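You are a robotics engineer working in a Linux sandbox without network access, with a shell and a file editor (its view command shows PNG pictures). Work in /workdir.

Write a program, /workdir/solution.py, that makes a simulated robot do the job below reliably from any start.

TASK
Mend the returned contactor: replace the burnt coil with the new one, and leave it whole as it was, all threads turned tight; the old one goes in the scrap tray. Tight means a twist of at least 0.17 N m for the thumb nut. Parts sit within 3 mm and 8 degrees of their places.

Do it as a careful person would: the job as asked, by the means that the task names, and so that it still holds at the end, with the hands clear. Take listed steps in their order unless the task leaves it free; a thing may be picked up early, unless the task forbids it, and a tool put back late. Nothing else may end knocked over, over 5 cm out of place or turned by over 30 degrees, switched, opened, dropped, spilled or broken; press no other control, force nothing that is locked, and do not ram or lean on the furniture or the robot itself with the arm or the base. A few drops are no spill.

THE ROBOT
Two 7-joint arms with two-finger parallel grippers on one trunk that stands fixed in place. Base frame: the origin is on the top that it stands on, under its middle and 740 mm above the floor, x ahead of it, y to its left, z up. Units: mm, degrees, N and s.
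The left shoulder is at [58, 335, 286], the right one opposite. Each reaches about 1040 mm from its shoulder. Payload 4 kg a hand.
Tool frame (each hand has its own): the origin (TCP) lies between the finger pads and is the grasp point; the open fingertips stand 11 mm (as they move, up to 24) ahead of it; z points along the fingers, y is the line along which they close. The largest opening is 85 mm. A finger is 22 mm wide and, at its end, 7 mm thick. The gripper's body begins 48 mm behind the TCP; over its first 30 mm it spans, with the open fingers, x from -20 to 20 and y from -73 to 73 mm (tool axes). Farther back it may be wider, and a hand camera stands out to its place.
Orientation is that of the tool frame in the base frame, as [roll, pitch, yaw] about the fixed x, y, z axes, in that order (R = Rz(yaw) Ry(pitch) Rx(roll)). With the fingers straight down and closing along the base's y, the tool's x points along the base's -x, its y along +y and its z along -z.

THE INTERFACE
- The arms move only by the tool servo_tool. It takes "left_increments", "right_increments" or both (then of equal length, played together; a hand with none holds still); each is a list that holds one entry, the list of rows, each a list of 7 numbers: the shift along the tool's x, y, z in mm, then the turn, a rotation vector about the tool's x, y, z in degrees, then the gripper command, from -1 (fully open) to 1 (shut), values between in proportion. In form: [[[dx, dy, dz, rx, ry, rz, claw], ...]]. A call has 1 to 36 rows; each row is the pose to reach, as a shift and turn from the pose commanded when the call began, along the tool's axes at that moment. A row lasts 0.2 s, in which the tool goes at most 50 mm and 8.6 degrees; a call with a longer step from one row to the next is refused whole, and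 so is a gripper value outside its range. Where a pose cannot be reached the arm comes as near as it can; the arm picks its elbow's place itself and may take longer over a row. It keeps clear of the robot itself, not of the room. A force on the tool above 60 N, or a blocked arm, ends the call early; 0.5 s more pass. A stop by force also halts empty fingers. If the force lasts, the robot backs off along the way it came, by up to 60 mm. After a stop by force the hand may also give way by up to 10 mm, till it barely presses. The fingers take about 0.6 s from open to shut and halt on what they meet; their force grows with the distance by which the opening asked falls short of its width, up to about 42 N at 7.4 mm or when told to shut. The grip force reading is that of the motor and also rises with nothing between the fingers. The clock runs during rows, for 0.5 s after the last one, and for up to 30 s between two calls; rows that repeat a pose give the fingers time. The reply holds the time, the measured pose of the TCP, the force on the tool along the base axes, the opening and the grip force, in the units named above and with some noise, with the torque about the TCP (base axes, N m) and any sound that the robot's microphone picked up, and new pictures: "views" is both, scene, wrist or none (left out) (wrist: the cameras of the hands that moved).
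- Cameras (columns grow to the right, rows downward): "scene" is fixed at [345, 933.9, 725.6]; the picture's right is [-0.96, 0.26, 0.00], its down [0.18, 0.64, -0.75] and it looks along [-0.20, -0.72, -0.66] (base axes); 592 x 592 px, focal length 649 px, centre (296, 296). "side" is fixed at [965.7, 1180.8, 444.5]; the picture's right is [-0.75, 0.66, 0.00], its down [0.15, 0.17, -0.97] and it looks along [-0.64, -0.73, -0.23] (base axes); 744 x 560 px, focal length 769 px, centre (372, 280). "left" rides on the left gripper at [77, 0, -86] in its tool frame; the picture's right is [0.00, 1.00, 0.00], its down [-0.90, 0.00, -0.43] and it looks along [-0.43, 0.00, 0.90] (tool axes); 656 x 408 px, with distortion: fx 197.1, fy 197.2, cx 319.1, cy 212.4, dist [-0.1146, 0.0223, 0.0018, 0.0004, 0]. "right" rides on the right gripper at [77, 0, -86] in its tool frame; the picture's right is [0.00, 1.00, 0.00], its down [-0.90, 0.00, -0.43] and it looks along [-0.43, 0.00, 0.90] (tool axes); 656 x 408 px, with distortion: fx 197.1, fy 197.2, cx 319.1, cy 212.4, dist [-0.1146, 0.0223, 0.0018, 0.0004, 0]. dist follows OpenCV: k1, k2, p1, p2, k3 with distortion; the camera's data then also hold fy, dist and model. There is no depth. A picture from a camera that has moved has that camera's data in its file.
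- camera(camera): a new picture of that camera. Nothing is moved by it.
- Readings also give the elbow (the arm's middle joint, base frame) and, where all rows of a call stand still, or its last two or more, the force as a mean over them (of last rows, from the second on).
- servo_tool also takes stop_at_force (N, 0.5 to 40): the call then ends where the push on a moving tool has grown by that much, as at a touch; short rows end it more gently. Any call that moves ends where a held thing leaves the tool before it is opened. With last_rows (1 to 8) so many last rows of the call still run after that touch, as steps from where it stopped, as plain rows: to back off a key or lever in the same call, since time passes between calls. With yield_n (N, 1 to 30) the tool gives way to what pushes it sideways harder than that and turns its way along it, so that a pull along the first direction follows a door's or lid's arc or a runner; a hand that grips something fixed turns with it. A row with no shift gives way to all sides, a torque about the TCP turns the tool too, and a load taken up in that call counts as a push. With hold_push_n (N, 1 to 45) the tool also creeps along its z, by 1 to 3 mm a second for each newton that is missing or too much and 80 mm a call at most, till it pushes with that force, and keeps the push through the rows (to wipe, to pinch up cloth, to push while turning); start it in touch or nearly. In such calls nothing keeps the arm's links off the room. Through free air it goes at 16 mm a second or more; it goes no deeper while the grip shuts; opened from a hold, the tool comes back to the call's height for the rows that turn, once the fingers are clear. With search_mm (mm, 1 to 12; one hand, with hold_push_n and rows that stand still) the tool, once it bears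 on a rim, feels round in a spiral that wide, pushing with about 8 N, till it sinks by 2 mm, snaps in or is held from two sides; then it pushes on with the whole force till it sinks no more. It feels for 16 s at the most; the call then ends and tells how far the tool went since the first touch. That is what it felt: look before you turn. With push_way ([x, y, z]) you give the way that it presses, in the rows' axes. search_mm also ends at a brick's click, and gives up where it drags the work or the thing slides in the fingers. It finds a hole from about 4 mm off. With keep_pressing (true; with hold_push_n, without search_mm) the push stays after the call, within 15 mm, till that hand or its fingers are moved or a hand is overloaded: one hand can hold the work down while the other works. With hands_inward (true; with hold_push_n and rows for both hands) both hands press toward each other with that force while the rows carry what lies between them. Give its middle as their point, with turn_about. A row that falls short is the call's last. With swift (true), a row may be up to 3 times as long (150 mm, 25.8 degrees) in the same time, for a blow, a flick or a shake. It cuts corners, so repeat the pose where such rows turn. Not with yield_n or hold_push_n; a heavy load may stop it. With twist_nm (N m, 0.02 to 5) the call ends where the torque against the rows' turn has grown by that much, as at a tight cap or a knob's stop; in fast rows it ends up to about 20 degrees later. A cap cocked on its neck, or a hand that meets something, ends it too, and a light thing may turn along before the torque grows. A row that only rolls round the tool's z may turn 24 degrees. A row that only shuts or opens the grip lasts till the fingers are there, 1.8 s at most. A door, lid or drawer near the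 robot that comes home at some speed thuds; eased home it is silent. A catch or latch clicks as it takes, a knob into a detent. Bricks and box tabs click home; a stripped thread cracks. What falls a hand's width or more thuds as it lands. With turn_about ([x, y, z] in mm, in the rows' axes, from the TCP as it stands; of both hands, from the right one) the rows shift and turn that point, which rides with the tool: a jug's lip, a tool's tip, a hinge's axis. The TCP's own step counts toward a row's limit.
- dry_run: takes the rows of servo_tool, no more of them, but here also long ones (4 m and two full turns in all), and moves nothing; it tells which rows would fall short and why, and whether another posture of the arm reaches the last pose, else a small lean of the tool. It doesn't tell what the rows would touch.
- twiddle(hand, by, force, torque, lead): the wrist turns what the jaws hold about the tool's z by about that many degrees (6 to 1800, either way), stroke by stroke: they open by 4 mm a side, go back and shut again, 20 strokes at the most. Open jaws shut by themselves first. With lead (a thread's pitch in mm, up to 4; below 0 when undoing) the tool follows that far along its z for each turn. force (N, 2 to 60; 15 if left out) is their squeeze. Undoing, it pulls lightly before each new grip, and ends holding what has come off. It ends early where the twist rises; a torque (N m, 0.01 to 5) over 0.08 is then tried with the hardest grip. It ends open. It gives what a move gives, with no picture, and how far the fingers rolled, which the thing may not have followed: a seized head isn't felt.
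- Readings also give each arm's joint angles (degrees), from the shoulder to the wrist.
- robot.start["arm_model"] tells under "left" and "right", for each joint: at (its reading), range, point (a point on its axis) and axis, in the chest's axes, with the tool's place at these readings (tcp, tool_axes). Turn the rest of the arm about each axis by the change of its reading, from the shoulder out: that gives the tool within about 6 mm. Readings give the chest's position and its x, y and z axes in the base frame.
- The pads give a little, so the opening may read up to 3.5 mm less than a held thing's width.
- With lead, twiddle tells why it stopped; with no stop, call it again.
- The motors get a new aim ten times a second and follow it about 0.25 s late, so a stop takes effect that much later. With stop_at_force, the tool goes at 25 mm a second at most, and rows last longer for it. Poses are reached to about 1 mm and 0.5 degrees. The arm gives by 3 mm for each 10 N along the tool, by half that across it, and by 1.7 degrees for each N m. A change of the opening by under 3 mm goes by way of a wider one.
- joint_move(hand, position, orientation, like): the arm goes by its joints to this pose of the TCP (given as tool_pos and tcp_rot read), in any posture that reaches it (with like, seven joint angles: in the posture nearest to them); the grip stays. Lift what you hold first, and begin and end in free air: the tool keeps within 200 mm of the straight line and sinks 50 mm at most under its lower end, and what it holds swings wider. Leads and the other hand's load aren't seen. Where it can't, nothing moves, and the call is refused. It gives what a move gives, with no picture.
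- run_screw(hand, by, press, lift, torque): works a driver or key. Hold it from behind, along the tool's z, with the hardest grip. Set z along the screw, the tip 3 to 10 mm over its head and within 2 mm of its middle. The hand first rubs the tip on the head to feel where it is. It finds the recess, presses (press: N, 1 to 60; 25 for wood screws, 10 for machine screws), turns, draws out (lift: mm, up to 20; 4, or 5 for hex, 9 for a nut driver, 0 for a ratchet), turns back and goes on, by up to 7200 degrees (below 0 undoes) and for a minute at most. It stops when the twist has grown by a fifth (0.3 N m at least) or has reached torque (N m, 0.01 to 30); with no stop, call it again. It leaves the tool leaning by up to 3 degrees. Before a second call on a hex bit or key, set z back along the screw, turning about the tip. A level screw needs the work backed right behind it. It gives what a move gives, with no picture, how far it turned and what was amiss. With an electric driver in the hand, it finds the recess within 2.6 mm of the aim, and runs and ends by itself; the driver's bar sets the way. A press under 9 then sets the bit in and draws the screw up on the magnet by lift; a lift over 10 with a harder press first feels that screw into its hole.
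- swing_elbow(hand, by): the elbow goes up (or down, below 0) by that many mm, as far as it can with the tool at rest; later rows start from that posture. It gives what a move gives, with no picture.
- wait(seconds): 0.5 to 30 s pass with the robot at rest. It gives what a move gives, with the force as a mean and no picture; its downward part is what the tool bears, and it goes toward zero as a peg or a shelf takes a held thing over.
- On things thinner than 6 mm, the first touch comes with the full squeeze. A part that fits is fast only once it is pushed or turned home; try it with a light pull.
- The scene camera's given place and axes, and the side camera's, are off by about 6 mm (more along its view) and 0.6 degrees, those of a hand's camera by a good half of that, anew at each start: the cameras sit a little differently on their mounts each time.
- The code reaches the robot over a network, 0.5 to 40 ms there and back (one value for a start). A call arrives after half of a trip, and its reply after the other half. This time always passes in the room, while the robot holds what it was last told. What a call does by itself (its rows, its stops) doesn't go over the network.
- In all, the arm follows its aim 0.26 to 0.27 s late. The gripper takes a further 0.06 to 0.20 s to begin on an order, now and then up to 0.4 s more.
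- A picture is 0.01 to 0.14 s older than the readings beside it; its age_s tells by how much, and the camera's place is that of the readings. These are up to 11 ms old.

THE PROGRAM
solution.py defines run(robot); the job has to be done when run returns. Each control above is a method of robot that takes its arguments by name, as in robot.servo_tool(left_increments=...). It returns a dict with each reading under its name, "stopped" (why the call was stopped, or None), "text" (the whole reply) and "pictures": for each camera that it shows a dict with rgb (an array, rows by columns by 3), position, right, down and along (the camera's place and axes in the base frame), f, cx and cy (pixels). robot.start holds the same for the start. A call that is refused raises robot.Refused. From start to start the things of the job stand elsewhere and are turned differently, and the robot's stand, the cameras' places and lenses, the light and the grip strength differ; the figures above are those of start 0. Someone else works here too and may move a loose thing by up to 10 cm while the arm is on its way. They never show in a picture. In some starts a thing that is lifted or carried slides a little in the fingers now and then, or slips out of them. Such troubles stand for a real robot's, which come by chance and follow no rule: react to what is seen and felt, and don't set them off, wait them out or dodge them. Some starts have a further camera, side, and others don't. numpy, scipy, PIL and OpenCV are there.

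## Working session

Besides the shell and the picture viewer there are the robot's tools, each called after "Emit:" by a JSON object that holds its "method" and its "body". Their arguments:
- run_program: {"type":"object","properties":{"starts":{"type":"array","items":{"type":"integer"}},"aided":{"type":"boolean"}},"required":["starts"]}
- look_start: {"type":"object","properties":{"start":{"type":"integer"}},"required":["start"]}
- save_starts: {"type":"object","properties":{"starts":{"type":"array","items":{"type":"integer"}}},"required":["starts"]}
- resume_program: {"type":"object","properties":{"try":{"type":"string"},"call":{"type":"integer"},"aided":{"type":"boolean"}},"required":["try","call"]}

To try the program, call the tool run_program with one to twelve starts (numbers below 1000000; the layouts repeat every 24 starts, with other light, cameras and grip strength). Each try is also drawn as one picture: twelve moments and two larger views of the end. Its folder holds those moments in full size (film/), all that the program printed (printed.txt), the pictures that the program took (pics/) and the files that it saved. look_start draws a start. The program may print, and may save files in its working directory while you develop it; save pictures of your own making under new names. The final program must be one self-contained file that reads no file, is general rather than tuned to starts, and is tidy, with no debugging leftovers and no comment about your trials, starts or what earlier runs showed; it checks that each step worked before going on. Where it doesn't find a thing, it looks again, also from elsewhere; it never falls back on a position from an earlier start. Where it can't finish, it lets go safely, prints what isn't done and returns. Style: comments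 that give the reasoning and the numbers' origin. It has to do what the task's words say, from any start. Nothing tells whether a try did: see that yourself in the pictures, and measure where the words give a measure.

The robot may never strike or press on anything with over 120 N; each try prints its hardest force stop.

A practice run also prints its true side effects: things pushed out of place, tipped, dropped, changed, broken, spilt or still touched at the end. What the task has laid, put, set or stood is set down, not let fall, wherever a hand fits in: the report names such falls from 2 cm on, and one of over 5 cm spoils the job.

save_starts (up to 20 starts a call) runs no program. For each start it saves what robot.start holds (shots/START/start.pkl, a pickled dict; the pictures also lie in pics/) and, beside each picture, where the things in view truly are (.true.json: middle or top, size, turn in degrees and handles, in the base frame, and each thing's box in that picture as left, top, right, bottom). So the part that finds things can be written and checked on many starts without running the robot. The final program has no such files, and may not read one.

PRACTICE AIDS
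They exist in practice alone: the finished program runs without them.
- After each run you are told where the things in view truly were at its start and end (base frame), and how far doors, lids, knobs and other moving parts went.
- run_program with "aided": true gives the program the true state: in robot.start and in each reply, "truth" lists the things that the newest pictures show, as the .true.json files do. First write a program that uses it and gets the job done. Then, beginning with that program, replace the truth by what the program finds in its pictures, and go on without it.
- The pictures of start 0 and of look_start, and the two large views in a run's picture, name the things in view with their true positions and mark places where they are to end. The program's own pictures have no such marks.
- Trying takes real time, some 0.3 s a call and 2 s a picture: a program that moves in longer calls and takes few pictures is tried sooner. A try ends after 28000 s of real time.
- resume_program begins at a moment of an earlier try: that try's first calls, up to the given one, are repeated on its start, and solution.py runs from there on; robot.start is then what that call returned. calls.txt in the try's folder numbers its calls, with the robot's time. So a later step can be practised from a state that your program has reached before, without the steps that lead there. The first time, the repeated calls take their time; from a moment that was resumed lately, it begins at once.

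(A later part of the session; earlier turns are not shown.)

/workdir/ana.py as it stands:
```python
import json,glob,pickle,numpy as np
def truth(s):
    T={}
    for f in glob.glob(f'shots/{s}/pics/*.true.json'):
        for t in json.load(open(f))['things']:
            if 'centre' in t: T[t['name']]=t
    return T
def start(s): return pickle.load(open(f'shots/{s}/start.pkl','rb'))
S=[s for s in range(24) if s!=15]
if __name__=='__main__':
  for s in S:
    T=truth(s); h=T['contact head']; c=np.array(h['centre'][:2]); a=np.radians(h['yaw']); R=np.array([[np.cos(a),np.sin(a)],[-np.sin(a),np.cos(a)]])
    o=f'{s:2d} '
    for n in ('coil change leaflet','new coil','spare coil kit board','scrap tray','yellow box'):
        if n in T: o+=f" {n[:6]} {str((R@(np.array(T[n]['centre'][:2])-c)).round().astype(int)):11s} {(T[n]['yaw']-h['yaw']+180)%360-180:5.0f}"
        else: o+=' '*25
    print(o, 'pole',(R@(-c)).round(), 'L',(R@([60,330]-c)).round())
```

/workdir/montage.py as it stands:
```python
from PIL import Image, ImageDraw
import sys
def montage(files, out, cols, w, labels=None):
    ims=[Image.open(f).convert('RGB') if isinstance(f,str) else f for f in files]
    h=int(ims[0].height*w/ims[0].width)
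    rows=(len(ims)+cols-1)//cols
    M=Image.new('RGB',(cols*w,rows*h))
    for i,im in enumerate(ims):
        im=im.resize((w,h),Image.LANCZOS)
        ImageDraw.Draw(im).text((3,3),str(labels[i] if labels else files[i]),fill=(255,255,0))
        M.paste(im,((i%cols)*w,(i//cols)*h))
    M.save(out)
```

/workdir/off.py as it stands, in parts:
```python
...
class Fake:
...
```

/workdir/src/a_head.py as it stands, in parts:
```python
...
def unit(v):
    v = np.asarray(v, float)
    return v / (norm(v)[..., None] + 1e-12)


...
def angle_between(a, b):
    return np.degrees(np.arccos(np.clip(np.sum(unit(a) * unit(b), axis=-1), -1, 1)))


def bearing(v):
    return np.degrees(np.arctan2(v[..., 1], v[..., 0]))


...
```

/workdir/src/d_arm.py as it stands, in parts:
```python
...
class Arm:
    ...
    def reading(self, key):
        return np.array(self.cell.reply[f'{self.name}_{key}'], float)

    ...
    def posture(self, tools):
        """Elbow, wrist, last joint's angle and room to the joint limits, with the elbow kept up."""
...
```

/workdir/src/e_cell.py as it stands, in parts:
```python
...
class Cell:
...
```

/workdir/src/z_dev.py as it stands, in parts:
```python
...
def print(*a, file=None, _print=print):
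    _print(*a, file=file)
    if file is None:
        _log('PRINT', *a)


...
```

```bash
cd /workdir; cat src/z_dev.py; cat mock.py; cat off.py; cat t17.py; cat lg.sh
```

```text
import os, time, pickle, traceback, functools
np.set_printoptions(precision=1, suppress=True, linewidth=200)
_LOG = open('log.txt', 'w', buffering=1)
os.makedirs('keep', exist_ok=True)
_S = dict(depth=0, n=0, pic=0, t=0.0, truth={}, cell=None, stack=[])
_NAMES = {'new coil': 'new coil', 'burnt coil': 'burnt coil', 'armature': 'sprung armature', 'head': 'contact head',
          'thumb nut': 'thumb nut', 'housing': 'magnet housing', 'jig': 'repair jig', 'board': 'spare coil kit board',
          'scrap tray': 'scrap tray', 'leaflet': 'coil change leaflet'}


def _log(*a):
    print(f"{_S['t']:6.1f} {time.process_time():5.0f}c " + '  ' * _S['depth'] + ' '.join(str(x) for x in a), file=_LOG)


def _p(T):
    if T is None:
        return 'None'
    return f'{T[:3, 3]} yaw {bearing(T[:3, 0]):.1f} tilt {tilt_of(T):.1f}'


def _err(th):
    if th.pose is None:
        return f'{th.name}: unknown'
    ts = _S['truth'].get(_NAMES.get(th.name), [])
    o = f'{th.name}: c={th.centre} yaw {bearing(th.pose[:3, 0]):.1f} tilt {tilt_of(th.pose):.1f}'
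    if ts:
        c = th.centre.copy()
        if 'coil' in th.name:
            c = apply(th.pose, th.shape.centre * (1, 1, 0) + 16.5 * Z)
        t = min(ts, key=lambda t: norm(c - t['centre']))
        o += f" | err {c - t['centre']} dyaw {wrap(bearing(th.pose[:3, 0]) - t['yaw']):.1f} true tilt {t['tilt']}"
    return o


def _short(a):
    if isinstance(a, Thing):
        return a.name
    if isinstance(a, Arm):
        return a.name
    if isinstance(a, Step):
        return f'Step({_short(a.grasp)} -> {_p(a.goal)} last={a.last})'
    if isinstance(a, Grasp):
        return f'Grasp({a.arm.name} at {a.pose[:3, 3]} y={a.pose[:3, 1]} z={a.pose[:3, 2]} w={a.width:.1f} o={a.opening:.0f})'
    if isinstance(a, np.ndarray):
        return _p(a) if a.shape == (4, 4) else str(a) if a.size < 7 else f'arr{a.shape}'
    if isinstance(a, (list, tuple)):
        if a and isinstance(a[0], View):
            return 'views' + str([getattr(v, 'idx', '-') for v in a])
        return '[' + ', '.join(_short(x) for x in a) + ']' if len(a) < 4 else f'list{len(a)}'
    if isinstance(a, View):
        return f"view{getattr(a, 'idx', '-')}"
    if isinstance(a, (float, np.floating)):
        return f'{a:.2f}'
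    return str(a)[:60]


def _trace(cls, name, quiet=False):
    f = getattr(cls, name)

    @functools.wraps(f)
    def g(self, *a, **k):
        head = f"{name}({', '.join(_short(x) for x in a)})"
        if not quiet:
            _log('>', head)
            _S['depth'] += 1
        _S['stack'].append(name + ':' + (a[0].name if a and isinstance(a[0], Thing) else ''))
        c0 = time.process_time()
        try:
            r = f(self, *a, **k)
        except Exception as e:
            _S['depth'] -= not quiet
            _S['stack'].pop()
            _log('!', name, type(e).__name__, e)
            raise
        _S['depth'] -= not quiet
        _S['stack'].pop()
        th = [x for x in a if isinstance(x, Thing)]
        cell = _S['cell']
        extra = ''
        if name in ('track_contactor', 'survey'):
            extra = _err(cell.housing)
        elif name == 'check_hold':
            extra = _err(a[0].held) + f' hold {a[0].hold[:3, 3]} {rotvec(_S["job"].grasp.pose[:3, :3] @ a[0].hold[:3, :3])}'
        elif name == 'find_surroundings':
            for t in (cell.leaflet, cell.tray, cell.board, cell.new_coil):
                _log('   ', _err(t))
        elif th and name not in ('quality', 'candidates', 'recognise'):
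            extra = _err(th[0])
        if name == 'candidates':
            r_ = ' '.join(f'{s:.2f}@{p[:2, 3]}/{bearing(p[:3, 0]):.0f}' for s, p in r)
        elif name == 'route':
            r_ = None if r is None else f'{len(r)} legs'
        else:
            r_ = _short(r)
        if name == 'route' and r is not None and time.process_time() - c0 < 1:
            return r
        _log('<' if not quiet else '=', head if quiet else name, '->', r_, extra, f'[{time.process_time() - c0:.1f}c]')
        return r
    setattr(cls, name, g)


for _n in ('survey', 'find_surroundings', 'look_at', 'recognise', 'examine', 'search', 'locate', 'confirm', 'track_contactor'):
    _trace(Cell, _n)
_trace(Cell, 'candidates', True)
_trace(Arm, 'route', True)
_trace(Planner, 'plan', True)
for _n in ('withdraw', 'close_in', 'take', 'lift', 'check_hold', 'set_down', 'insert', 'check_seat', 'move', 'find', 'unscrew',
           'tighten', 'draw_up', 'let_go'):
    _trace(Job, _n)
_agreement = agreement


def agreement(thing, views, others):
    r = _agreement(thing, views, others)
    _log(f'. agree {thing.name} e={r[0]:.2f} c={r[1]:.2f} q={r[0] + r[1] / 2:.2f} at {_p(thing.pose)}')
    return r


_view_init = View.__init__


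def _vi(self, picture, *a, **k):
    _view_init(self, picture, *a, **k)
    self.idx = picture.get('idx', '-')


View.__init__ = _vi


def _keep(reply, state):
    if 'truth' in reply:
        seen = {}
        for t in reply['truth']:
            if 'centre' in t:
                seen.setdefault(t['name'], []).append(t)
        _S['truth'].update(seen)
    for name, pic in (reply.get('pictures') or {}).items():
        pic['idx'] = _S['pic']
        cell = _S['cell']
        d = dict(tag='/'.join(_S['stack'][-2:]), cam=name, pic={**pic, 'rgb': cv2.imencode('.png', np.asarray(pic['rgb']))[1]},
                 truth=reply.get('truth'), reply={k: v for k, v in state.items() if k not in ('pictures', 'truth', 'text')})
        if cell:
            d['poses'] = [(t.name, t.pose) for t in (cell.jig, cell.housing, cell.tray, cell.board, cell.leaflet, *cell.parts)]
            d['fitted'] = [p.fitted for p in cell.parts]
            d['mounts'] = {a.name: (a.camera.mount, a.camera.stiffness) for a in cell.arms}
            d['held'] = {a.name: (cell.parts.index(a.held), a.hold) for a in cell.arms if a.held}
        pickle.dump(d, open(f"keep/{_S['pic']:03d}.pkl", 'wb'))
        _S['pic'] += 1


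class _Proxy:
    def __init__(self, robot):
        self._r, self.start, self.Refused = robot, robot.start, robot.Refused
        self._state = dict(robot.start)
        _keep(robot.start, self._state)

    def __getattr__(self, name):
        def call(**k):
            _S['n'] += 1
            if _S['t'] > float(DEV.get('limit', 1500)):
                raise SystemError('dev time limit')
            try:
                r = getattr(self._r, name)(**k)
            except Exception as e:
                _log('REFUSED', name, e, str(k)[:600])
                raise
            self._state.update(r)
            _S['t'] = r.get('t', _S['t'])
            if name == 'camera':
                _log(f"#{_S['n']} picture {_S['pic']} {k['camera']}")
            else:
                hand = k.get('hand') or (_S['cell'].worker.name if name == 'wait' and _S['cell'].worker else None) or ('left' if 'left_increments' in k else 'right')
                rows = k.get(hand + '_increments', [[]])[0]
                opt = {a: b for a, b in k.items() if 'increments' not in a and a != 'hand'}
                s = self._state
                _log(f"#{_S['n']} {name[:5]} {hand[0]} n={len(rows)} {np.array(rows[-1][:6]) if rows else ''} {opt or ''} ->",
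                     np.array(s[hand + '_tool_pos']), np.array(s[hand + '_tcp_rot']), 'F', np.array(s[hand + '_ft_force']),
                     'T', s[hand + '_ft_torque'][2], 'w', s[hand + '_grip_width'], s[hand + '_grip_force'],
                     'q', np.array(s[hand + '_joint angles']).round().astype(int)[[2, 3, 5, 6]], 'el%.0f' % _S['cell'].arms[hand == 'right'].posture(frame(s[hand + '_tool_pos'], Rotation.from_euler('xyz', s[hand + '_tcp_rot'], degrees=True).as_matrix())[None])[0][0].__sub__(s[hand + '_elbow']).__pow__(2).sum() ** .5,
                     ('STOP ' + r['stopped'][:50]) if r.get('stopped') else '', 'SHORT' if any('out of reach' in a for a in r) else '',
                     ('HEARD ' + str(r['heard'])) if r.get('heard') else '')
            _keep(r, self._state)
            return r
        return call


_job_init, _tasks, _run = Job.__init__, Job.tasks, run


def _ji(self, robot):
    _job_init(self, robot)
    _S['cell'], _S['job'] = self.cell, self


Job.__init__ = _ji
Job.tasks = lambda self: _tasks(self)[:int(DEV.get('tasks', 99))]
if 'extra' in DEV:
    exec(open('/workdir/src/' + DEV['extra']).read())


def print(*a, file=None, _print=print):
    _print(*a, file=file)
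    if file is None:
        _log('PRINT', *a)


def run(robot):
    try:
        _run(_Proxy(robot))
    except Exception:
        _log(traceback.format_exc())
        print(traceback.format_exc()[-400:])
    _log('END')
"""Kinematic mock with perfect vision: python3 mock.py LAYOUTS [drop chance] [seed]"""
from off import *
import random,traceback
NAMES={'new coil':'new_coil','spare coil kit board':'board','scrap tray':'tray'}
VERB=False
class M:
    Refused=Fake.Refused
    def __init__(s,start): s.start=start; s.calls=0; s.t=0; s.lifts=0; s.worst={}; s.tight=[]; s.othermoves=0
    def camera(s,camera): return {'pictures':s.start['pictures']}
    def wait(s,seconds): return {'stopped':None}
    def dry_run(s,**k): return {'text':''}
    def swing_elbow(s,**k): return {}
    def servo_tool(s,stop_at_force=None,twist_nm=None,hold_push_n=None,**k):
        (key,(rows,)),=k.items(); h=key.split('_')[0]; arm=s.cell.arms[h=='right']; T0=arm.pose; stop=None; s.calls+=1
        assert len(rows)<=36
        prev=np.eye(4); w=float(arm.reading('grip_width')); tools=[]
        for r in rows:
            D=frame(r[:3],rot(r[3:6])); d=inv(prev)@D; prev=D; a=rotvec(d[:3,:3])
            assert norm(d[:3,3])<=50 and (norm(a)<=8.6 or (norm(a[:2])<.01 and norm(a)<=24.001)),(d[:3,3],a)
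            T=T0@D; w=(1-r[6])*42.5; s.t+=.2; tools.append(T)
            if arm.held:
                p=arm.held; P=T@arm.hold; low=apply(P,p.shape.hull)[:,2].min(); w=s.job.grasp.width
                inside=norm((inv(s.cell.housing.pose)@P)[:2,3]-p.seat[:2,3])<3
                floor=p.seat[2,3]+THREAD*(p.shape is NUT) if inside else 4*(TRAY.distance(apply(inv(s.cell.tray.pose),P[:3,3]*(1,1,0)))<2)
                if not inside:
                    pts,rad=arm.spheres(T[None],w); low=min(low,(pts[0,:,2]-rad).min())
                if stop_at_force and low<floor-.2 and r[2]>0: stop='touch'; break
                if s.slip and low>floor+20 and random.random()<.3: s.slip=False; s.lost=p; p.pose=P; w=(1-r[6])*42.5; stop='left the tool'; break
            elif s.job.closing: w=s.job.closing
        if twist_nm==.12: stop='twist'; T=T0
        room=arm.posture(np.array(tools))[3].min()
        if room<-6: print('   ROOM',round(room),T[:3,3])
        g=gaps(*arm.spheres(np.array(tools),w),arm.other.links()+[arm.other.column]); s.tight.append((g.min().round(1),np.array(tools)[g.argmin()][:3,3].round().tolist()))
        if arm is not s.cell.worker: s.othermoves+=1
        s.t+=.5
        return {'stopped':stop,h+'_tool_pos':T[:3,3],h+'_tcp_rot':Rotation.from_matrix(T[:3,:3]).as_euler('xyz',degrees=True),h+'_grip_width':w}
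def jp(s):
    e,w,_,_=s.posture(s.pose[None]); return [s.shoulder,s.shoulder+np.sign(s.shoulder[1])*5*unit(np.cross(Z,w[0]-s.shoulder)),0,e[0],0,w[0],0]
_jp=Arm.joint_points
Arm.joint_points=lambda s: jp(s) if hasattr(s,'shoulder') else _jp(s)
Arm.elbow_drift=lambda s:0
Arm.look=lambda s:None
Cell.confirm=lambda s,i,v:0
Cell.track_contactor=lambda s,v:None
Job.check_hold=lambda s,a,v:None
Job.check_seat=lambda s,*a:None
Job.draw_up=lambda s,*a:True
_take=Job.take
def take(s,part,g):
    s.closing=g.width; _take(s,part,g); s.closing=0; r=s.cell.robot; r.lifts+=1; r.slip=random.random()<r.chance
    if VERB: print('   take',part.name,g.arm.name,part.centre,'up',part.pose[2,:3],'lean',angle_between((part.pose@g.pose)[:3,2],-Z).round())
Job.take=take
def scatter(cell,part):
    for _ in range(500):
        R=rot(random.uniform(0,360)*Z)@random.choice(part.attitudes); place=part.centre*(1,1,0)+rot(random.uniform(0,360)*Z)@X*random.uniform(20,130)
        P=Planner.resting(part,R,place); L=load_spheres(part.shape)
        if apply(inv(cell.jig.pose),place)[1]>-170 and gaps(apply(P,L[:,:3])[None],L[:,3],cell.things_but(part)+cell.fixtures())[0]>0: part.pose=P; return
def examine(s,item,point,others):
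    n=len(s.look_at(point,max(item.shape.radius,40)+35,3))
    if n<2: print('   VIEWS',n,item.name,point)
    item.sure=n>0; return n>0
Cell.examine=examine
def search(s,item,others=None):
    if getattr(s.robot,'lost',None) is item: scatter(s,item); s.robot.lost=None; s.robot.drops.append(f'{item.name} up{item.pose[2,:3]} at{apply(inv(s.jig.pose),item.centre)[:2].round()}')
    if not s.examine(item,item.centre,[]): raise Stuck('no view')
Cell.search=search
def setup(n):
    T=TRUTH[n]; r=M(ana.start(n)); r.slip=False; r.drops=[]; job=Job(r); job.closing=0; c=r.cell=job.cell; r.job=job
    def P(t,sh): R=rot(t['yaw']*Z); return frame(np.array(t['centre'])-R@sh.centre,R)
    h=T['contact head']; c.jig.pose=frame((*h['centre'][:2],0),rot(h['yaw']*Z)); c.place_housing(c.jig.pose)
    for k,a in NAMES.items():
        if k in T: it=getattr(c,a); it.pose=P(T[k],it.shape)
    if 'coil change leaflet' in T:
        t=T['coil change leaflet']; R=rot(t['yaw']*Z); c.leaflet.pose=frame(np.array([*t['centre'][:2],0])+R@(0,-95,0),R@LEAFLET_LEAN)
    for p in c.contactor()[2:]: p.sure=True
    above=np.array([c.housing.pose@frame((x,0,z),down(0)) for x in (-34,34) for z in (58,200)])
    c.worker=max(c.arms,key=lambda arm:-np.abs(norm(above[:,:2,3]-arm.shoulder[:2])-480).max())
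    return r,job
TRUTH={n:ana.truth(n) for n in ana.S}
FILL={'scrap tray':{2:(51,156,65),3:(125,140,-124),5:(134,86,97),8:(94,-188,-97),11:(94,170,-141),18:(40,490,96),17:(80,150,-120),20:(70,140,-150),10:(110,-150,-70),13:(80,-170,-100),16:(120,-160,-90),21:(90,-140,-110),22:(100,-180,-60)},
'coil change leaflet':{0:(-119,270,89),2:(-225,-208,105),5:(-193,-302,102),18:(-261,281,86),14:(-130,230,90)},
'spare coil kit board':{3:(558,629,-171),5:(81,-517,125),8:(88,453,-90),11:(434,621,-147),18:(57,-141,116)}}
for k,d in FILL.items():
    for n,(x,y,a) in d.items(): TRUTH[n].setdefault(k,dict(centre=[x,y,15 if 'tray' in k else 4],yaw=a))
if __name__=='__main__':
    L=ana.S if sys.argv[1]=='all' else [int(x) for x in sys.argv[1].split(',')]; VERB=len(L)==1
    for n in L:
        random.seed(n*1000+int(sys.argv[3]) if len(sys.argv)>3 else 0)
        miss=[k for k in ('contact head','new coil','scrap tray') if k not in TRUTH[n]]
        if miss: print(n,'no truth for',miss); continue
        r,job=setup(n); r.chance=float(sys.argv[2]) if len(sys.argv)>2 else 0; t0=time.time(); res='ok'
        try:
            for t in job.tasks()[1:]: job.persist(*t[1:],tries=5)
            job.let_go()
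        except Stuck as e: res=f'STUCK {t[0]}: {e} LAST {r.drops[-1:]}'
        except Exception: res=traceback.format_exc()[-700:]
        print(n,job.cell.worker.name,res,'lifts',r.lifts,'drops',len(r.drops),'calls',r.calls,'t',round(r.t),'cpu',round(time.time()-t0),'tight',min(r.tight),'other',r.othermoves,'strokes',[job.nut_grasp(k)[1] for k in job.cell.nuts] if res=='ok' else '',flush=True)
import sys,glob,pickle,time
for f in ('a_head','b_models','c_vision','d_arm','e_cell','f_job'): exec(compile(open(f'/workdir/src/{f}.py').read(),f'/workdir/src/{f}.py','exec'))
from montage import *
import ana
np.set_printoptions(precision=1,suppress=True,linewidth=170)
class Fake:
    class Refused(Exception): pass
    def __init__(s,start): s.start=start
if __name__=='__main__':
    st=ana.start(6); print(st.keys()); print(st['arm_model']['left'])
    c=Cell(Fake(st))
    for p in c.parts: print(p.name,len(p.attitudes),[np.round(R[2],2).tolist() for R in p.attitudes], len(resting_attitudes(p.shape)))
    for a in c.arms:
        print(a.shoulder,a.polar(a.aim),a.posture(a.aim[None]),a.reading('joint angles'),a.reading('elbow'),a.joint_points()[3])
def kload(run,i):
    s=pickle.load(open(glob.glob(f'/workdir/runs/{run}/keep')[0]+f'/{i:03d}.pkl','rb')); s['pic']['rgb']=cv2.imdecode(s['pic']['rgb'],1); return s
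def kcount(run): return len(glob.glob(f'/workdir/runs/{run}/keep/*.pkl'))
def kcell(run,i,cell=None):
    """A cell in the state in which picture i was taken, and that view."""
    s=kload(run,i)
    if cell is None:
        ks=[kload(run,k) for k in range(4)]; cell=Cell(Fake({**ks[0]['reply'],'pictures':{k['cam']:k['pic'] for k in ks[::-1] if 'poses' not in k}}))
    cell.reply.update(s['reply'])
    if 'poses' in s:
        for t,(n,p) in zip((cell.jig,cell.housing,cell.tray,cell.board,cell.leaflet,*cell.parts),s['poses']): t.pose=p
        for p,f in zip(cell.parts,s['fitted']): p.fitted=f
        for a in cell.arms:
            a.camera.mount,a.camera.stiffness=s['mounts'][a.name]; a.held=None; a.aim=a.pose; a.opening=float(a.reading('grip_width'))
            if a.name in s['held']: a.held,a.hold=cell.parts[s['held'][a.name][0]],s['held'][a.name][1]
    if s['cam'] in('left','right'):
        a=cell.arms[s['cam']=='right']
        cell.robot.camera=lambda camera: {'pictures':{camera:s['pic']}}
        v=a.look(); v.tool=a.pose
    else: v=cell.room_view(s['pic'])
    v.rgb=s['pic']['rgb']; v.truth=s['truth']; v.tag=s['tag']; v.idx=i
    return cell,v
def kviews(run,I):
    cell=None; V=[]
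    for i in I:
        cell,v=kcell(run,i,cell); V.append(v)
    return cell,V
def overlay(v,things,others=(),size=500,centre=None,half=None):
    c=things[0].centre if centre is None else centre
    uv=v.project(c)[0]; h=half or things[0].shape.radius/v.pixel(c)*1.15; k=size/(2*h)
    M=np.array([[k,0,size/2-k*uv[0]],[0,k,size/2-k*uv[1]]])
    im=cv2.warpAffine(v.rgb,M,(size,size),flags=cv2.INTER_CUBIC); im=(255*(im/255.)**.75).astype('u1')
    for th in things:
        p,a,f,px,cl=match_edges(v,th,[t for t in (*things,*others) if t is not th],2)
        for q,r,c_ in zip(v.project(p)[0],f/px,cl):
            q=M[:,:2]@q+M[:,2]; cv2.circle(im,(int(q[0]*16),int(q[1]*16)),24,(0,255,0) if abs(r)<.8 and c_>.4 else (255,0,255),-1,cv2.LINE_AA,4)
    return Image.fromarray(im)
def show(run,I,cols=3,w=520,crop=None):
    ims=[]
    for i in I:
        im=Image.fromarray(kload(run,i)['pic']['rgb'])
        if crop: im=im.crop(crop)
        elif im.size!=(656,408):
            c=Image.new('RGB',(656,408)); im.thumbnail((656,408)); c.paste(im); im=c
        ims.append(im)
    montage(ims,'/workdir/pics/m.png',cols,w,[f"{i} {kload(run,i)['tag']}" for i in I])
def diff(a,b):
    D=inv(b)@a; return np.r_[D[:3,3],rotvec(D[:3,:3])]
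from off import *
def load(run):
    c,V=kviews(run,list(range(0,20))); c.overview=[v for v in V if v.tag.startswith('survey') or v.idx<4]
    c,v=kcell(run,kcount(run)-1,c); c.worker=c.arms[1]; c.easel.pose=c.leaflet.pose@frame(R=LEAFLET_LEAN.T); return c
if __name__=='__main__':
  for run,idx in (('023_start18',3),('025_start0',1)):
    c=load(run); P=Planner(c); part=c.parts[idx]
    if run=='025_start0':
        part.pose=frame((9,134,17.1),rot(180*X)); part.fitted=None
    t0=time.time(); S=P.spots(part); print(len(S[0]),time.time()-t0,[(*apply(inv(c.jig.pose),p)[:2].round().astype(int).tolist(),round(k)) for p,k in zip(*S)][:16])
    for _ in range(5):
        t0=time.time(); s=P.plan(part,'seat')
        if not s: print('none',time.time()-t0); break
        print(round(time.time()-t0,1),s.grasp.arm.name,'lean',angle_between((part.pose@s.grasp.pose)[:3,2],-Z).round(),angle_between((s.goal@s.grasp.pose)[:3,2],-Z).round(),s.goal[:3,3],s.goal[2,:3],s.last)
        if s.last: break
        part.pose=resting(part,part.settled(s.goal[:3,:3]),apply(s.goal,part.shape.centre)*(1,1,0))
#!/bin/bash
# lg.sh RUN [level] [from-time] [to-time] [width]: 0 = outline, 1 = no calls, 2 = all
f=/workdir/runs/$1/log.txt; L=${2:-0}
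awk -v a=${3:-0} -v b=${4:-99999} '($1+0>=a && $1+0<=b) || $2 !~ /c$/' $f | sed -E 's/ +/ /g; s/\[ /[/g; s/ \]/]/g; s/ tilt 0.0//g; s/ true tilt 0( |$)/ /; s/ \[0\.[0-9]c\]//; s/-> None //' |
if [ $L = 0 ]; then grep -E '^ ?[0-9.]+ [0-9]+c (!|PRINT|REFUSED|END|< (move|unscrew|tighten|survey|find|locate|search)[ ]|= plan|= route)|Error|File|HEARD'
elif [ $L = 1 ]; then grep -vE '[0-9]c (\. agree|> (look_at|recognise|track_c|confirm|check_|take|lift|withdraw|find_s|examine)|< (look_at|withdraw|lift|take|close_in))' | grep -E -v '[0-9]c #.*[0-9]\] *$|picture [0-9]+ '
else grep -vE '[0-9]c (> (look_at|recognise|track_c|confirm)|< look_at)'; fi | sed -E "s/ servo ([lr]) n=/ \1/; s/\{.stop_at_force.: ([0-9.]+)\}/f\1/; s/STOP the force on.*/STOP/; s/(-?180\.|-?179\.[89]) -?0\.[0-2]? //; s/ -?0\. -?0\. -?0\.\]/]/" | cut -c1-${5:-190}
```

```bash
cd /workdir; ls runs | tail -22; for r in 025_start2 025_start8 025_start13 025_start14 025_start5; do echo $r; grep -B3 -E '< check_hold' runs/$r/log.txt | grep -E 'agree|check_hold ->' | sed -E 's/ +/ /g' | awk '/agree/{q=q" "$0} /check_hold/{n=split(q,a,"q="); s=""; for(i=2;i<=n;i++) s=s" "substr(a[i],1,4); print $1, $7,$8, s, substr($0,index($0,"err"),24), substr($0,index($0," hold"),50); q=""}' | head -24; done
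```

```text
016_start414
016_start438
016_start54
016_start6
019_start126
019_start2
019_start4
021_start3
023_start0
023_start11
023_start18
023_start3
023_start5
023_start8
024_start1
025_start0
025_start13
025_start14
025_start2
025_start5
025_start8
026_start2
025_start2
206.4 thumb nut:  1.11 1.11 err [ 0.3 -0. -0.4] dyaw  hold [ 0.5 0. 29. ] [ 0.1 -0. -0. ] [0.0c]
376.2 thumb nut:  1.06 1.05 err [1.9 0.1 2.1] dyaw 1  hold [ 0.8 -0. 24.8] [ 0.1 -0. -0. ] [0.0c]
410.9 head: c=[181.5  0.13 0.16 err [ 6.5 8.9 23.6] dyaw  hold [-4.1 0. 35.8] [0. 0. 0.] [0.1c]
422.3 head: c=[138.9  0.07 0.06 err [12.9 -7.3 23.4] dya  hold [-4.1 0. 35.8] [0. 0. 0.] [0.1c]
443.5 head: c=[  0.12 0.12 err [-0.2 15.6 22.3] dya  hold [-4.1 0. 35.8] [0. 0. 0.] [0.1c]
458.7 head: c=[181.2  0.06 0.05 err [17.2 -0.2 26.9] dya  hold [-4.1 0. 35.8] [0. 0. 0.] [0.1c]
025_start8
213.8 thumb nut:  1.13 1.13 err [-0.5 0.3 -0.4] dyaw  hold [-0.9 0.1 26.8] [-0. 0.1 -0. ] [0.0c]
329.0 thumb nut:  1.11 1.11 err [ 0.5 -0.1 0.7] dyaw  hold [ 0.4 0.1 28.2] [0. 0.1 0. ] [0.0c]
358.9 head: c=[158.8  0.76 0.76 err [-0.2 -0.1 0.5] dyaw  hold [-1.2 0.1 36.1] [-0. -0.1 0.2] [0.1c]
393.1 armature: c=[  1.01 1.01 err [ 0.3 -0.3 0.1] dyaw  hold [-0.9 0.1 40.5] [ 0. 0.2 -0.1] [0.1c]
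440.2 burnt coil:  0.88 0.88 err [ 0.1 0.2 -0.8] dyaw  hold [ 0.5 1.6 33.8] [ 0. 0. -0.1] [0.1c]
467.4 new coil:  0.88 0.54 err [1.8 0.9 0.3] dyaw 0  hold [ 9.7 1.3 29. ] [-0.1 -0. 0.1] [0.1c]
503.7 new coil:  0.81 0.81 err [-0.2 0.5 0.2] dyaw   hold [-0.4 1.5 32.2] [ 0. -0.1 0. ] [0.1c]
508.7 new coil:  0.78 0.78 err [-0.3 1. 0.2] dyaw 0  hold [-0.7 1.4 32.4] [-0. -0.2 0. ] [0.1c]
538.5 armature: c=[140.6  0.94 0.94 err [-0.4 -1.3 -1.5] dya  hold [-0.2 0.2 41. ] [-0.2 0. 0.1] [0.1c]
542.9 armature: c=[141.5  0.95 0.96 err [ 0.5 -1. -1. ] dyaw  hold [-0.2 -0.1 41. ] [-0.2 0.3 0.2] [0.1c]
575.1 head: c=[141.6  0.79 0.79 err [ 0.6 -0.5 -0.5] dya  hold [-0.1 0.2 35.6] [ 0. 0.1 -0. ] [0.1c]
579.0 head: c=[141.1  0.93 0.93 err [ 0.1 -0.1 -0.6] dya  hold [-0. 0.3 35.5] [ 0.1 0.2 -0. ] [0.1c]
614.8 thumb nut:  1.03 1.03 err [-0.2 -0.2 -0.3] dya  hold [ 0.8 0. 26.7] [ 0. 0. -0.] [0.0c]
617.3 thumb nut:  1.04 1.04 err [ 0.4 0.3 -0.6] dyaw  hold [ 0.8 -0. 27. ] [ 0. 0. -0.] [0.0c]
743.1 thumb nut:  1.15 1.15 err [ 0.1 -0.4 1. ] dyaw  hold [-0.6 0. 26.1] [ 0. -0. 0.] [0.0c]
745.7 thumb nut:  1.12 1.13 err [-0. -0.4 0.5] dyaw   hold [-0.6 0.2 26.4] [ 0.1 -0. 0. ] [0.0c]
025_start13
211.4 thumb nut:  1.14 1.14 err [-0.7 0.3 -0.5] dyaw  hold [-0.4 0.2 28.1] [ 0.1 -0. -0. ] [0.0c]
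340.8 thumb nut:  1.13 1.13 err [ 0.3 -0.1 0.5] dyaw  hold [-0.6 0.1 27.4] [ 0. -0. 0.] [0.0c]
416.9 armature: c=[260.5  0.93 0.93 err [-0.5 -0.2 -0.4] dya  hold [-0.4 0.1 41.4] [ 0.1 0.4 -0.1] [0.1c]
462.0 burnt coil:  0.85 0.85 err [ 0. -0.2 -1. ] dyaw  hold [ 0.6 1.5 33.4] [-0.1 0.1 -0. ] [0.1c]
487.2 new coil:  0.61 0.61 err [ 0.1 -0.2 -0.6] dya  hold [-10.6 1.5 28.2] [ 0. 0.1 -0. ] [0.1c]
514.1 new coil:  0.74 0.74 err [ 0.4 0.6 -0. ] dyaw  hold [-0.7 1.5 33.4] [ 0.1 -0.2 -0.1] [0.1c]
519.1 new coil:  0.84 0.84 err [0.3 0.4 0. ] dyaw 0  hold [-1. 1.5 33.9] [ 0.1 -0.3 -0.1] [0.1c]
544.8 armature: c=[140.5  0.92 0.92 err [ 0.5 -0.9 -0.9] dya  hold [-0.5 0.1 40.9] [-0. 0. 0.] [0.1c]
549.2 armature: c=[139.7  0.92 0.92 err [-0.3 -1.7 -1. ] dya  hold [-0.7 0.1 41.4] [-0.1 0. 0.1] [0.1c]
574.0 head: c=[140.  0.92 0.92 err [-0. -0.3 0.2] dyaw   hold [ 0.8 0.2 36. ] [-0.1 0.1 0.1] [0.1c]
577.9 head: c=[140.5  1.02 1.02 err [0.5 0.4 0.3] dyaw -  hold [ 0.6 0.3 43. ] [-0.2 0.4 0.1] [0.1c]
648.7 thumb nut:  1.13 1.13 err [-0.4 0.4 0.3] dyaw   hold [ 0.1 0.1 25.7] [0. 0. 0.] [0.0c]
650.9 thumb nut:  1.10 1.10 err [-0.2 0.1 1.1] dyaw   hold [ 0. 0.2 25.7] [ 0. -0. 0.] [0.0c]
800.0 thumb nut:  1.15 1.15 err [0.5 0. 0.6] dyaw -9  hold [-0.3 0.2 27.1] [ 0. 0. -0.] [0.0c]
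802.6 thumb nut:  1.11 1.11 err [-0.6 0. -0.2] dyaw   hold [-0.2 0.2 27.3] [ 0.1 0. -0. ] [0.0c]
025_start14
217.6 thumb nut:  1.18 1.18 err [-0.5 -0.1 -0.4] dya  hold [-0.7 -0.1 27.6] [ 0.1 -0.1 -0. ] [0.0c]
334.4 thumb nut:  1.15 1.15 err [ 0.1 -0.2 0.2] dyaw  hold [ 0. -0.1 27. ] [ 0.1 -0. -0. ] [0.0c]
367.2 head: c=[170.  0.66 0.66 err [ 0. 0.1 -0.1] dyaw   hold [-0. 0.1 36.1] [-0.2 0.3 -0.1] [0.1c]
397.8 armature: c=[229.9  0.92 0.88 err [-0.1 0.7 1.8] dyaw   hold [ 0.6 -0.1 38.4] [-0. -0.1 -0.1] [0.1c]
449.9 burnt coil:  1.01 1.01 err [-0.6 -0.3 -0. ] dya  hold [-4.1 -1.6 35.9] [ 0.1 0.1 -0.2] [0.1c]
617.5 new coil:  0.75 0.75 err [ 0.6 0.7 -0.7] dyaw  hold [ 0.4 1.6 33.7] [-0.2 -0.1 -0. ] [0.1c]
654.5 new coil:  0.90 0.90 err [-0.1 -0.1 -1. ] dya  hold [ 0.6 -1.2 36.3] [-0.1 -0.2 -0.2] [0.1c]
659.5 new coil:  0.89 0.89 err [ 0.4 -0.1 -1.6] dya  hold [ 0.3 -1.2 36.4] [-0.2 -0.2 -0.3] [0.1c]
688.5 armature: c=[109.1  0.95 0.95 err [ 0.1 0.1 -1.3] dyaw  hold [-4.4 -0.1 40.6] [0. 0. 0.] [0.1c]
692.9 armature: c=[109.4  1.06 1.06 err [0.4 0.1 0.4] dyaw 0  hold [-4.2 -0.1 39.2] [-0. -0.3 -0. ] [0.1c]
718.0 head: c=[109.1  0.84 0.84 err [ 0.1 0.9 -0.6] dyaw  hold [ 0.3 -0.1 35.7] [-0. 0.2 -0.1] [0.1c]
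721.9 head: c=[109.1  0.95 0.95 err [0.1 0.1 0.3] dyaw 0  hold [ 0. -0. 35.5] [ 0. 0.3 -0.1] [0.1c]
757.8 thumb nut:  1.14 1.14 err [-0. -0.4 0.5] dyaw   hold [-0.4 0.1 26. ] [ 0. 0. -0.] [0.0c]
760.1 thumb nut:  1.09 1.09 err [-0.1 -0.2 0.2] dyaw  hold [-0.4 0.1 26.3] [ 0.1 0.1 -0. ] [0.0c]
905.1 thumb nut:  1.14 1.14 err [0. 0. 0.1] dyaw 99.  hold [ 0.8 0.1 26.4] [0. 0.1 0. ] [0.0c]
907.6 thumb nut:  1.10 1.09 err [-0.5 0.5 0.8] dyaw   hold [ 0.8 0.2 26.3] [ 0. 0.1 -0. ] [0.0c]
025_start5
199.8 thumb nut:  1.06 1.07 err [-1.5 0.1 2.6] dyaw   hold [ 0.7 0.1 25.7] [ 0.1 0. -0. ] [0.0c]
361.9 thumb nut:  1.14 1.14 err [ 0.4 -0.2 -0.5] dya  hold [ 0.6 -0. 26.4] [ 0.1 -0. -0. ] [0.0c]
400.7 head: c=[  0.64 0.64 err [-0.7 0.3 -0.7] dyaw  hold [-4.7 0.3 36. ] [-0. -0.2 0.1] [0.1c]
435.9 armature: c=[  0.90 0.90 err [ 0. 0.1 -0.9] dyaw   hold [-5.8 0.2 42.5] [ 0. 0.1 -0.1] [0.1c]
481.1 burnt coil:  0.71 0.71 err [0.7 0.9 0.1] dyaw 0  hold [-4.3 1.4 33.1] [0. 0.1 0. ] [0.1c]
509.4 new coil:  0.73 0.73 err [-0.1 0.3 -2. ] dyaw  hold [-12.3 1.5 32.1] [-0. -0.6 -0.1] [0.1c]
538.1 new coil:  0.86 0.86 err [ 0. -1.4 0.7] dyaw   hold [-3.5 1.5 31.5] [-0. 0.2 0. ] [0.1c]
543.2 new coil:  0.75 0.75 err [-0.2 -1.3 0.5] dyaw  hold [-3.9 1.5 31.8] [-0.1 0.1 0.1] [0.1c]
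567.7 armature: c=[  0.93 0.93 err [-0.5 1.1 -1.3] dyaw  hold [-5.4 0.3 40.3] [ 0.1 0.1 -0.1] [0.1c]
572.2 armature: c=[  0.95 0.95 err [-1. 0.7 -0.9] dyaw   hold [-5.6 0.4 40.5] [ 0.1 0.1 -0.1] [0.1c]
645.2 head: c=[  0.80 0.34 err [-0. -0.1 0.1] dyaw   hold [15.4 0.1 39.6] [-0.1 -0.1 -0.1] [0.1c]
699.6 head: c=[  0.65 0.65 err [ 0.2 0.4 -0.1] dyaw  hold [-5.3 0.3 35.9] [-0. -0.1 0. ] [0.1c]
728.0 head: c=[  0.88 0.88 err [-0.1 -0. -0.6] dyaw  hold [-4.4 0.2 36.7] [-0.1 -0.1 0. ] [0.1c]
731.9 head: c=[  0.97 0.97 err [-0.5 -0.1 -0.9] dya  hold [-4.3 0.3 36.9] [ 0.1 -0. 0.1] [0.1c]
760.7 thumb nut:  1.18 1.18 err [-0.6 -0.3 0.4] dyaw  hold [-0.1 0.2 27.3] [ 0.1 0.1 -0. ] [0.0c]
763.2 thumb nut:  1.16 1.16 err [ 0.1 -0.4 0.5] dyaw  hold [-0.2 0.1 27.3] [ 0.1 0.1 -0. ] [0.0c]
894.0 thumb nut:  1.17 1.17 err [-0.4 0.8 0.8] dyaw   hold [-0.1 0.2 27.2] [ 0.1 0. -0. ] [0.0c]
896.3 thumb nut:  1.16 1.16 err [-0.9 0.3 0.2] dyaw   hold [-0.1 0.2 27.5] [ 0.1 0. -0. ] [0.0c]
```

```bash
cd /workdir; ./lg.sh 025_start5 1 1010 1200 170 | head -70
```

```text
1011.0 39c #448 l9 [0. 0. 0.2] {'twist_nm': 0.2} -> [59.2 -209.8 131.3] [-175.4] F [0.6 0.2 0.5] T 0.01 w 34.7 0.1 q [-17 81 59 76] el53 
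1014.5 39c #449 l9 [0. 0. 0.2] {'twist_nm': 0.2} -> [58. -209.7 130.6] [-175.5] F [0.1 -1. -0.8] T -0.01 w 34.7 0.1 q [-17 81 59 75] el52 
1018.0 39c #450 l9 [0. 0. 0.2] {'twist_nm': 0.2} -> [58.8 -209.1 129.8] [-179.7 0.1 -175.4] F [0.2 0.8 0.4] T -0.04 w 35.4 0.0 q [-17 82 58 75] el53 
1021.4 39c #451 l9 [0. 0. 0.2] {'twist_nm': 0.2} -> [58.3 -209.6 130.1] [-175.5] F [0.2 -0.7 0.6] T 0.01 w 34.5 0.1 q [-17 81 59 75] el53 
1024.9 39c #452 l9 [0. 0. 0.2] {'twist_nm': 0.2} -> [58. -209.8 129.6] [-179.9 0.3 -175.7] F [-0.2 -0.9 -0.3] T -0.01 w 34.8 0.1 q [-17 81 59 75] el51 
1028.0 39c #453 l9 [0. 0. 0.2] {'twist_nm': 0.2} -> [58.7 -209.4 128.8] [-175.6] F [-0.5 -0.1 0.9] T 0.02 w 34.6 0.0 q [-17 81 59 76] el50 
1031.0 39c #454 l10 [0. 0. 0.1] {'twist_nm': 0.12} -> [58.9 -209.1 128.9] [-179.9 -0.3 -175.7] F [0.8 -0.1 0.] T -0.01 w 34.7 0.1 q [2 82 58 87] el3 
1034.3 39c #455 l10 [0. 0. 0.1] {'twist_nm': 0.12} -> [58.2 -209.3 129.2] [-175.7] F [0.1 -0.5 0.9] T -0.01 w 34.4 0.0 q [21 82 59 98] el53 
1037.4 39c #456 l10 [0. 0. 0.1] {'twist_nm': 0.12} -> [58.7 -209.9 129.3] [-175.5] F [-0.5 -0.7 1.1] T 0.03 w 35.2 0.1 q [34 82 62 106] el93 
1041.0 39c #457 l10 [0. 0. 0.1] {'twist_nm': 0.12} -> [58.4 -209.3 128.] [-175.7] F [-0.8 -0.1 -0.1] T 0.02 w 34.8 0.0 q [35 83 62 106] el95 
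1044.9 39c #458 l10 [0. 0. 0.1] {'twist_nm': 0.12} -> [58.6 -208.8 128.3] [-175.7] F [1. 1.1 0.3] T -0.04 w 34.4 0.0 q [34 83 62 106] el91 
1046.2 39c #459 l10 [0. 0. 0.1] {'twist_nm': 0.12} -> [58.4 -209.4 128.4] [-178.2] F [-0.3 -1.1 -0.3] T 0.06 w 23.7 16.2 q [33 82 62 107] el86 STOP stopped in row 3 (left
1046.2 39c > draw_up(left, [58.6 -208.9 129.4] yaw -175.8 tilt 179.9, 64.89, 0.02)
1047.3 39c #460 l2 [0. 0. 0.] -> [58.4 -209.4 128.4] [-178.3] F [-0.1 -0.5 0.] T 0.06 w 23.7 37.0 q [33 83 62 107] el86 
1048.1 39c #461 l1 [0. 0. 0. 0. 0. 3.] -> [58.5 -209.3 128.4] [178.9] F [0.3 0.9 -0.1] T 0.17 w 23.7 37.0 q [32 83 61 110] el83 
1048.8 39c #462 l1 [0. 0. 0. 0. 0. 3.] -> [58.5 -209.3 128.4] [175.8] F [-2.2 1.6 -0.6] T 0.24 w 23.7 37.6 q [31 82 61 112] el85 
1049.6 39c #463 l1 [0. 0. 0. 0. 0. 3.] -> [58.8 -209.2 128.4] [173.1] F [-1.5 0.6 -0.3] T 0.23 w 23.7 37.6 q [30 82 61 115] el79 
1050.3 39c #464 l1 [0. 0. 0. 0. 0. 3.] -> [59.1 -208.9 128.5] [170.1] F [-2.3 -1.3 0.9] T 0.29 w 23.7 37.2 q [31 83 61 118] el82 
1051.1 39c #465 l1 [0. 0. 0. 0. 0. 3.] -> [58.7 -208.9 128.4] [167.4] F [-1.9 0.8 0.8] T 0.4 w 23.7 36.9 q [30 82 61 120] el79 
1051.1 39c < draw_up -> True
1052.2 39c #466 l2 [0. 0. 0.] -> [59.2 -208.8 128.3] [166.6] F [0.3 -0.4 0.3] T -0.01 w 38.2 0.1 q [30 82 61 121] el79 
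1053.5 39c #467 l4 [-0.1 0.1 -40.] -> [58.9 -208.3 169.8] [166.6] F [0.2 0.1 -0.2] T -0.04 w 38.2 0.1 q [30 80 66 119] el71 
1053.5 39c < track_contactor housing: c=[59.3 -175.2 62.] yaw 89.1 | err [-0.7 -0.2 -0.] dyaw 0.1
1053.5 39c ! check_seat Mishap the thumb nut does not sit right
1053.5 39c ! tighten Mishap the thumb nut does not sit right
1053.5 39c PRINT Trying again: the thumb nut does not sit right.
1055.8 39c #469 wait l n=0 {'seconds': 1.5} -> [58.8 -208.2 169.4] [166.6] F [0.6 0.3 0.1] T 0.01 w 38.2 0.0 q [30 80 66 119] el71 
1057.0 39c #470 l3 [0. 0. -30.] -> [58.2 -209. 198.8] [166.6] F [0. 0.4 -0.4] T 0.0 w 38.2 0.0 q [32 77 71 119] el72 
1058.1 39c #471 l3 [0. 0. -30.] -> [58.4 -209. 229.] [166.6] F [0. 0.8 0.] T 0.01 w 38.2 0.1 q [32 74 75 117] el69 
1058.1 39c > tighten(thumb nut)
1058.1 39c > locate(thumb nut)
1058.1 39c > search(thumb nut)
1059.9 40c #472 l2 [0. 0. 0.] -> [58.4 -208.9 229.] [166.6] F [-0.4 -0.3 0.] T 0.03 w 85.2 0.1 q [32 74 75 117] el69 
1063.3 40c #473 l14 [15.7 67.7 9.2 0. 0.1 -73.4] -> [59.2 -140.4 219.] [-120.3] F [0.2 0.3 0.2] T 0.0 w 85.2 0.1 q [52 90 70 55] el119 
1065.5 40c #475 swing l n=0 {'by': 300} -> [59.6 -140.4 218.8] [-120.3] F [-0.2 -0.3 -0.9] T -0.02 w 85.2 0.1 q [12 90 65 36] el19 SHORT 
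1070.3 40c #476 l21 [-49. 29.1 -1. 0.1 -0. -144.2] -> [58.7 -82.6 219.9] [24.3] F [-0.9 -1. 0.1] T -0.01 w 85.2 0.1 q [46 101 63 -96] el84 
1072.2 40c #477 l7 [5.7 -13.1 -0.2 0. 0. -36.1] -> [59. -68. 220.5] [60.2] F [-0.1 0.7 0.1] T 0.03 w 85.2 0.0 q [56 104 64 -127] el107 
1072.2 40c = candidates(thumb nut, views[91, 92, 93], list10, [58.7 -209.2 0.], 400) -> 1.75@[458. -321.1]/-73 1.09@[95.3 -183.3]/-97 0.39@[95.4 -150.2]/87 0.38@[141.5 82
1074.8 40c #480 swing l n=0 {'by': 300} -> [59.2 -68.3 220.7] [60.2] F [0.5 -0.1 0.] T 0.02 w 85.2 0.1 q [27 103 61 -140] el41 SHORT 
1079.5 40c #481 l21 [41. 343.7 134.1 0.1 -0.1 30.2] -> [376.8 -203.3 86.4] [29.9] F [0. 0. 0.6] T -0.01 w 85.2 0.2 q [18 63 65 -79] el40 
1082.6 41c #483 l12 [1. 70. 0. 0. 0. 60.] -> [413.2 -263. 87.] [-179.9 0.3 -29.9] F [0.5 0.5 -0.2] T 0.02 w 85.2 0.0 q [6 36 79 -27] el6 
1087.2 41c #485 l20 [0. 0. 0. 0. 0. 120.] -> [413.1 -262.9 86.2] [-150.] F [-0.5 0.1 -0.4] T 0.0 w 85.2 0.1 q [-14 36 79 86] el28 
1087.2 42c < recognise -> [[483.3 -295.5 19.2] yaw -166.3 tilt 44.1, -0.32] [1.5c]
1087.2 42c < examine -> False thumb nut: c=[58.7 -209.2 110.5] yaw 119.1 | err [-0.3 -0.2 0.5] dyaw 104.1 [1.7c]
1093.4 42c #487 l20 [227.9 314.5 -59.7 -0. -0. -30.] -> [57.4 -105.1 146.9] [-119.8] F [-0.1 0.1 0.6] T -0.01 w 85.2 0.0 q [-9 102 50 24] el27 
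1097.2 42c #489 l16 [60.7 -34.9 -0. -0. -0. -90.] -> [57.9 -174.9 147.5] [-29.9] F [-0.3 0.6 0.3] T 0.02 w 85.2 0.0 q [15 89 57 -52] el32 
1101.0 42c #491 l16 [0. 0. 0. -0. -0. -90.] -> [58. -175.1 146.5] [59.9] F [-0.3 0.8 -0.4] T 0.01 w 85.2 0.0 q [38 89 61 -128] el101 
1101.0 46c < recognise -> [[71.1 -174.8 46.8] yaw -102.9 tilt 101.8, 0.73] [3.6c]
1101.0 46c < examine -> True thumb nut: c=[79.4 -175. 45.] yaw -102.9 tilt 101.8 | err [19.4 -34. -65.] dyaw -113.9 [3.9c]
1101.0 46c < search thumb nut: c=[79.4 -175. 45.] yaw -102.9 tilt 101.8 | err [19.4 -34. -65.] dyaw -113.9 [6.5c]
1101.0 46c < locate thumb nut: c=[79.4 -175. 45.] yaw -102.9 tilt 101.8 | err [19.4 -34. -65.] dyaw -113.9 [6.5c]
1101.0 46c > move(thumb nut, seat)
1101.0 47c ! plan Mishap the thumb nut lies where the fingers cannot take it
1101.0 47c ! move Mishap the thumb nut lies where the fingers cannot take it
1101.0 47c ! tighten Mishap the thumb nut lies where the fingers cannot take it
1101.0 47c PRINT Trying again: the thumb nut lies where the fingers cannot take it.
1107.2 47c #493 wait l n=0 {'seconds': 1.5} -> [58. -175.2 146.7] [59.8] F [0.4 1. -1.3] T -0.01 w 85.2 0.0 q [38 89 61 -128] el99 
1107.2 47c > tighten(thumb nut)
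1107.2 47c > move(thumb nut, seat)
1107.2 47c ! plan Mishap the thumb nut lies where the fingers cannot take it
1107.2 47c ! move Mishap the thumb nut lies where the fingers cannot take it
1107.2 47c ! tighten Mishap the thumb nut lies where the fingers cannot take it
1107.2 47c PRINT Trying again: the thumb nut lies where the fingers cannot take it.
1109.9 47c #494 wait l n=0 {'seconds': 1.5} -> [58. -175.2 146.7] [59.8] F [-0.2 0.1 0.2] T -0.02 w 85.2 0.0 q [38 89 61 -128] el99 
1109.9 47c > tighten(thumb nut)
1109.9 47c > move(thumb nut, seat)
1109.9 48c ! plan Mishap the thumb nut lies where the fingers cannot take it
1109.9 48c ! move Mishap the thumb nut lies where the fingers cannot take it
1109.9 48c ! tighten Mishap the thumb nut lies where the fingers cannot take it
1109.9 48c PRINT Trying again: the thumb nut lies where the fingers cannot take it.
```

```bash
cd /workdir; cp -r src src_bak2; cat > /tmp/a.py <<'E'
from off import *
for n in (0,2,6):
    c=Cell(Fake(ana.start(n)))
    for a in c.arms:
        (e,),(w,),(r,),_=a.posture(a.aim[None]); out=unit((w-a.shoulder)*(1,1,0)); u=e-a.shoulder
        print(a.name,a.reading('joint angles'),np.array([bearing(out),np.degrees(np.arctan2(u@out,u[2])),0,angle_between(u,w-e),0,angle_between(w-e,-Z),r]))
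print(ana.start(0)['arm_model']['left']['range'])
E
python3 -c "exec(open('/tmp/a.py').read())"; grep -E '#[0-9]+ (servo|swing) r' runs/025_start5/log.txt | sed -E 's/ +/ /g' | cut -c1-200 | tail -12
```

```text
left [ -26.4   18.8   17.9   80.5   -5.7   81.6 -135.8] [ 38.6  18.7   0.   80.    0.   81.3 141.4]
right [ 50.1  26.8   0.3  81.5  -0.2  71.7 130.2] [ 50.   26.9   0.   81.5   0.   71.6 130. ]
left [ 35.2  44.3  -5.7  41.3   4.   94.6 141. ] [ -37.3   44.1    0.    41.4    0.    94.5 -142.7]
right [  23.    14.6   57.6   96.7  -12.7   75.7 -143.1] [ -21.9   10.8    0.    95.3    0.    74.  -158.1]
left [  -9.7    8.2   28.1   87.7   -3.9   85.1 -142.1] [ 33.1   8.2   0.   87.    0.   84.8 146.9]
right [ 54.1  25.3   5.9  65.3  -2.6  89.4 131.3] [ 50.8  25.4   0.   65.2   0.   89.4 129.1]
[[-175.0, 175.0], [-126.0, 126.0], [-175.0, 175.0], [2.0, 145.0], [-175.0, 175.0], [-117.0, 117.0], [-175.0, 175.0]]
 661.5 31c #287 servo r n=36 [-286.1 342.7 -65.5 46.8 31. 88.3] -> [ -73.7 -544.2 329.2] [-176.4 7.5 -127.8] F [-0.6 -0.3 0.6] T -0.01 w 78.3 0.1 q [ 51 106 84 -6] el33 
 663.9 31c #288 servo r n=9 [ -7.5 124.2 -57.3 -2.2 8.1 22.1] -> [-174.1 -465.7 379.2] [ 180. 0.1 -149.7] F [-0.4 0.6 -0.6] T -0.01 w 78.3 0.0 q [ 54 100 89 -16] el98 
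 665.2 31c #289 swing r n=0 {'by': 300} -> [-174.1 -466. 379.2] [ 180. 0.1 -149.7] F [-0.7 -0.1 -0.5] T 0.03 w 78.3 0.1 q [ 44 100 88 -10] el60 SHORT 
 674.0 31c #292 swing r n=0 {'by': 300} -> [-174. -465.9 379.2] [ 180. 0.1 -149.7] F [-0.3 -0.5 -1.6] T 0.01 w 78.3 0.1 q [ 44 100 88 -10] el61 SHORT 
 684.7 31c #301 swing r n=0 {'by': 300} -> [-174. -465.9 379.2] [ 180. 0.1 -149.7] F [0.1 0.1 0.3] T -0.01 w 78.3 0.2 q [ 44 100 88 -10] el61 SHORT 
 691.1 32c #305 servo r n=6 [-10. 70.4 -0.8 0. 0.1 15.3] -> [-199.6 -401.4 380.1] [ 179.9 -0.2 -165. ] F [-0.5 -0.5 0.7] T 0.03 w 78.3 0.0 q [ 48 100 88 -14] el83 
 692.8 32c #306 swing r n=0 {'by': 300} -> [-199.8 -401.4 380. ] [ 179.9 -0.1 -165. ] F [-0.1 0.1 -0.6] T -0.03 w 78.3 0.0 q [ 28 100 87 -6] el35 SHORT 
 699.6 32c #308 swing r n=0 {'by': 300} -> [-199.6 -401.4 380. ] [ 179.9 -0.2 -165. ] F [-0.4 0.8 0.5] T -0.02 w 78.3 0.1 q [ 28 100 87 -6] el35 SHORT 
 716.4 32c #322 swing r n=0 {'by': 300} -> [-199.6 -401.4 380. ] [ 179.9 -0.2 -165. ] F [-0.2 -0.1 -0.2] T 0.03 w 78.3 0.2 q [ 28 100 87 -6] el35 SHORT 
 726.2 33c #325 servo r n=21 [-142.3 -471.7 -1.3 0.2 -0.1 -75. ] -> [ 60.1 -820.2 380.1] [179.9 0.2 -90.1] F [ 0. -1.2 0. ] T -0.01 w 78.3 0.0 q [-1 61 94 0] el7 
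 886.7 37c #398 servo r n=8 [-16.7 126.8 0. -0. -0. 15. ] -> [ -66.9 -803.2 380.4] [-179.9 0.2 -105.1] F [-0.8 0.3 -0.4] T 0.03 w 78.3 0.2 q [ 6 61 94 2] el8 
 913.0 38c #414 servo r n=8 [ -16.7 -126.8 -0. 0. 0. -15. ] -> [ 61.2 -820. 380.3] [179.9 0.3 -90.2] F [ 1. 0.7 -0.1] T 0.02 w 78.3 0.0 q [ 2 61 94 0] el5 
```

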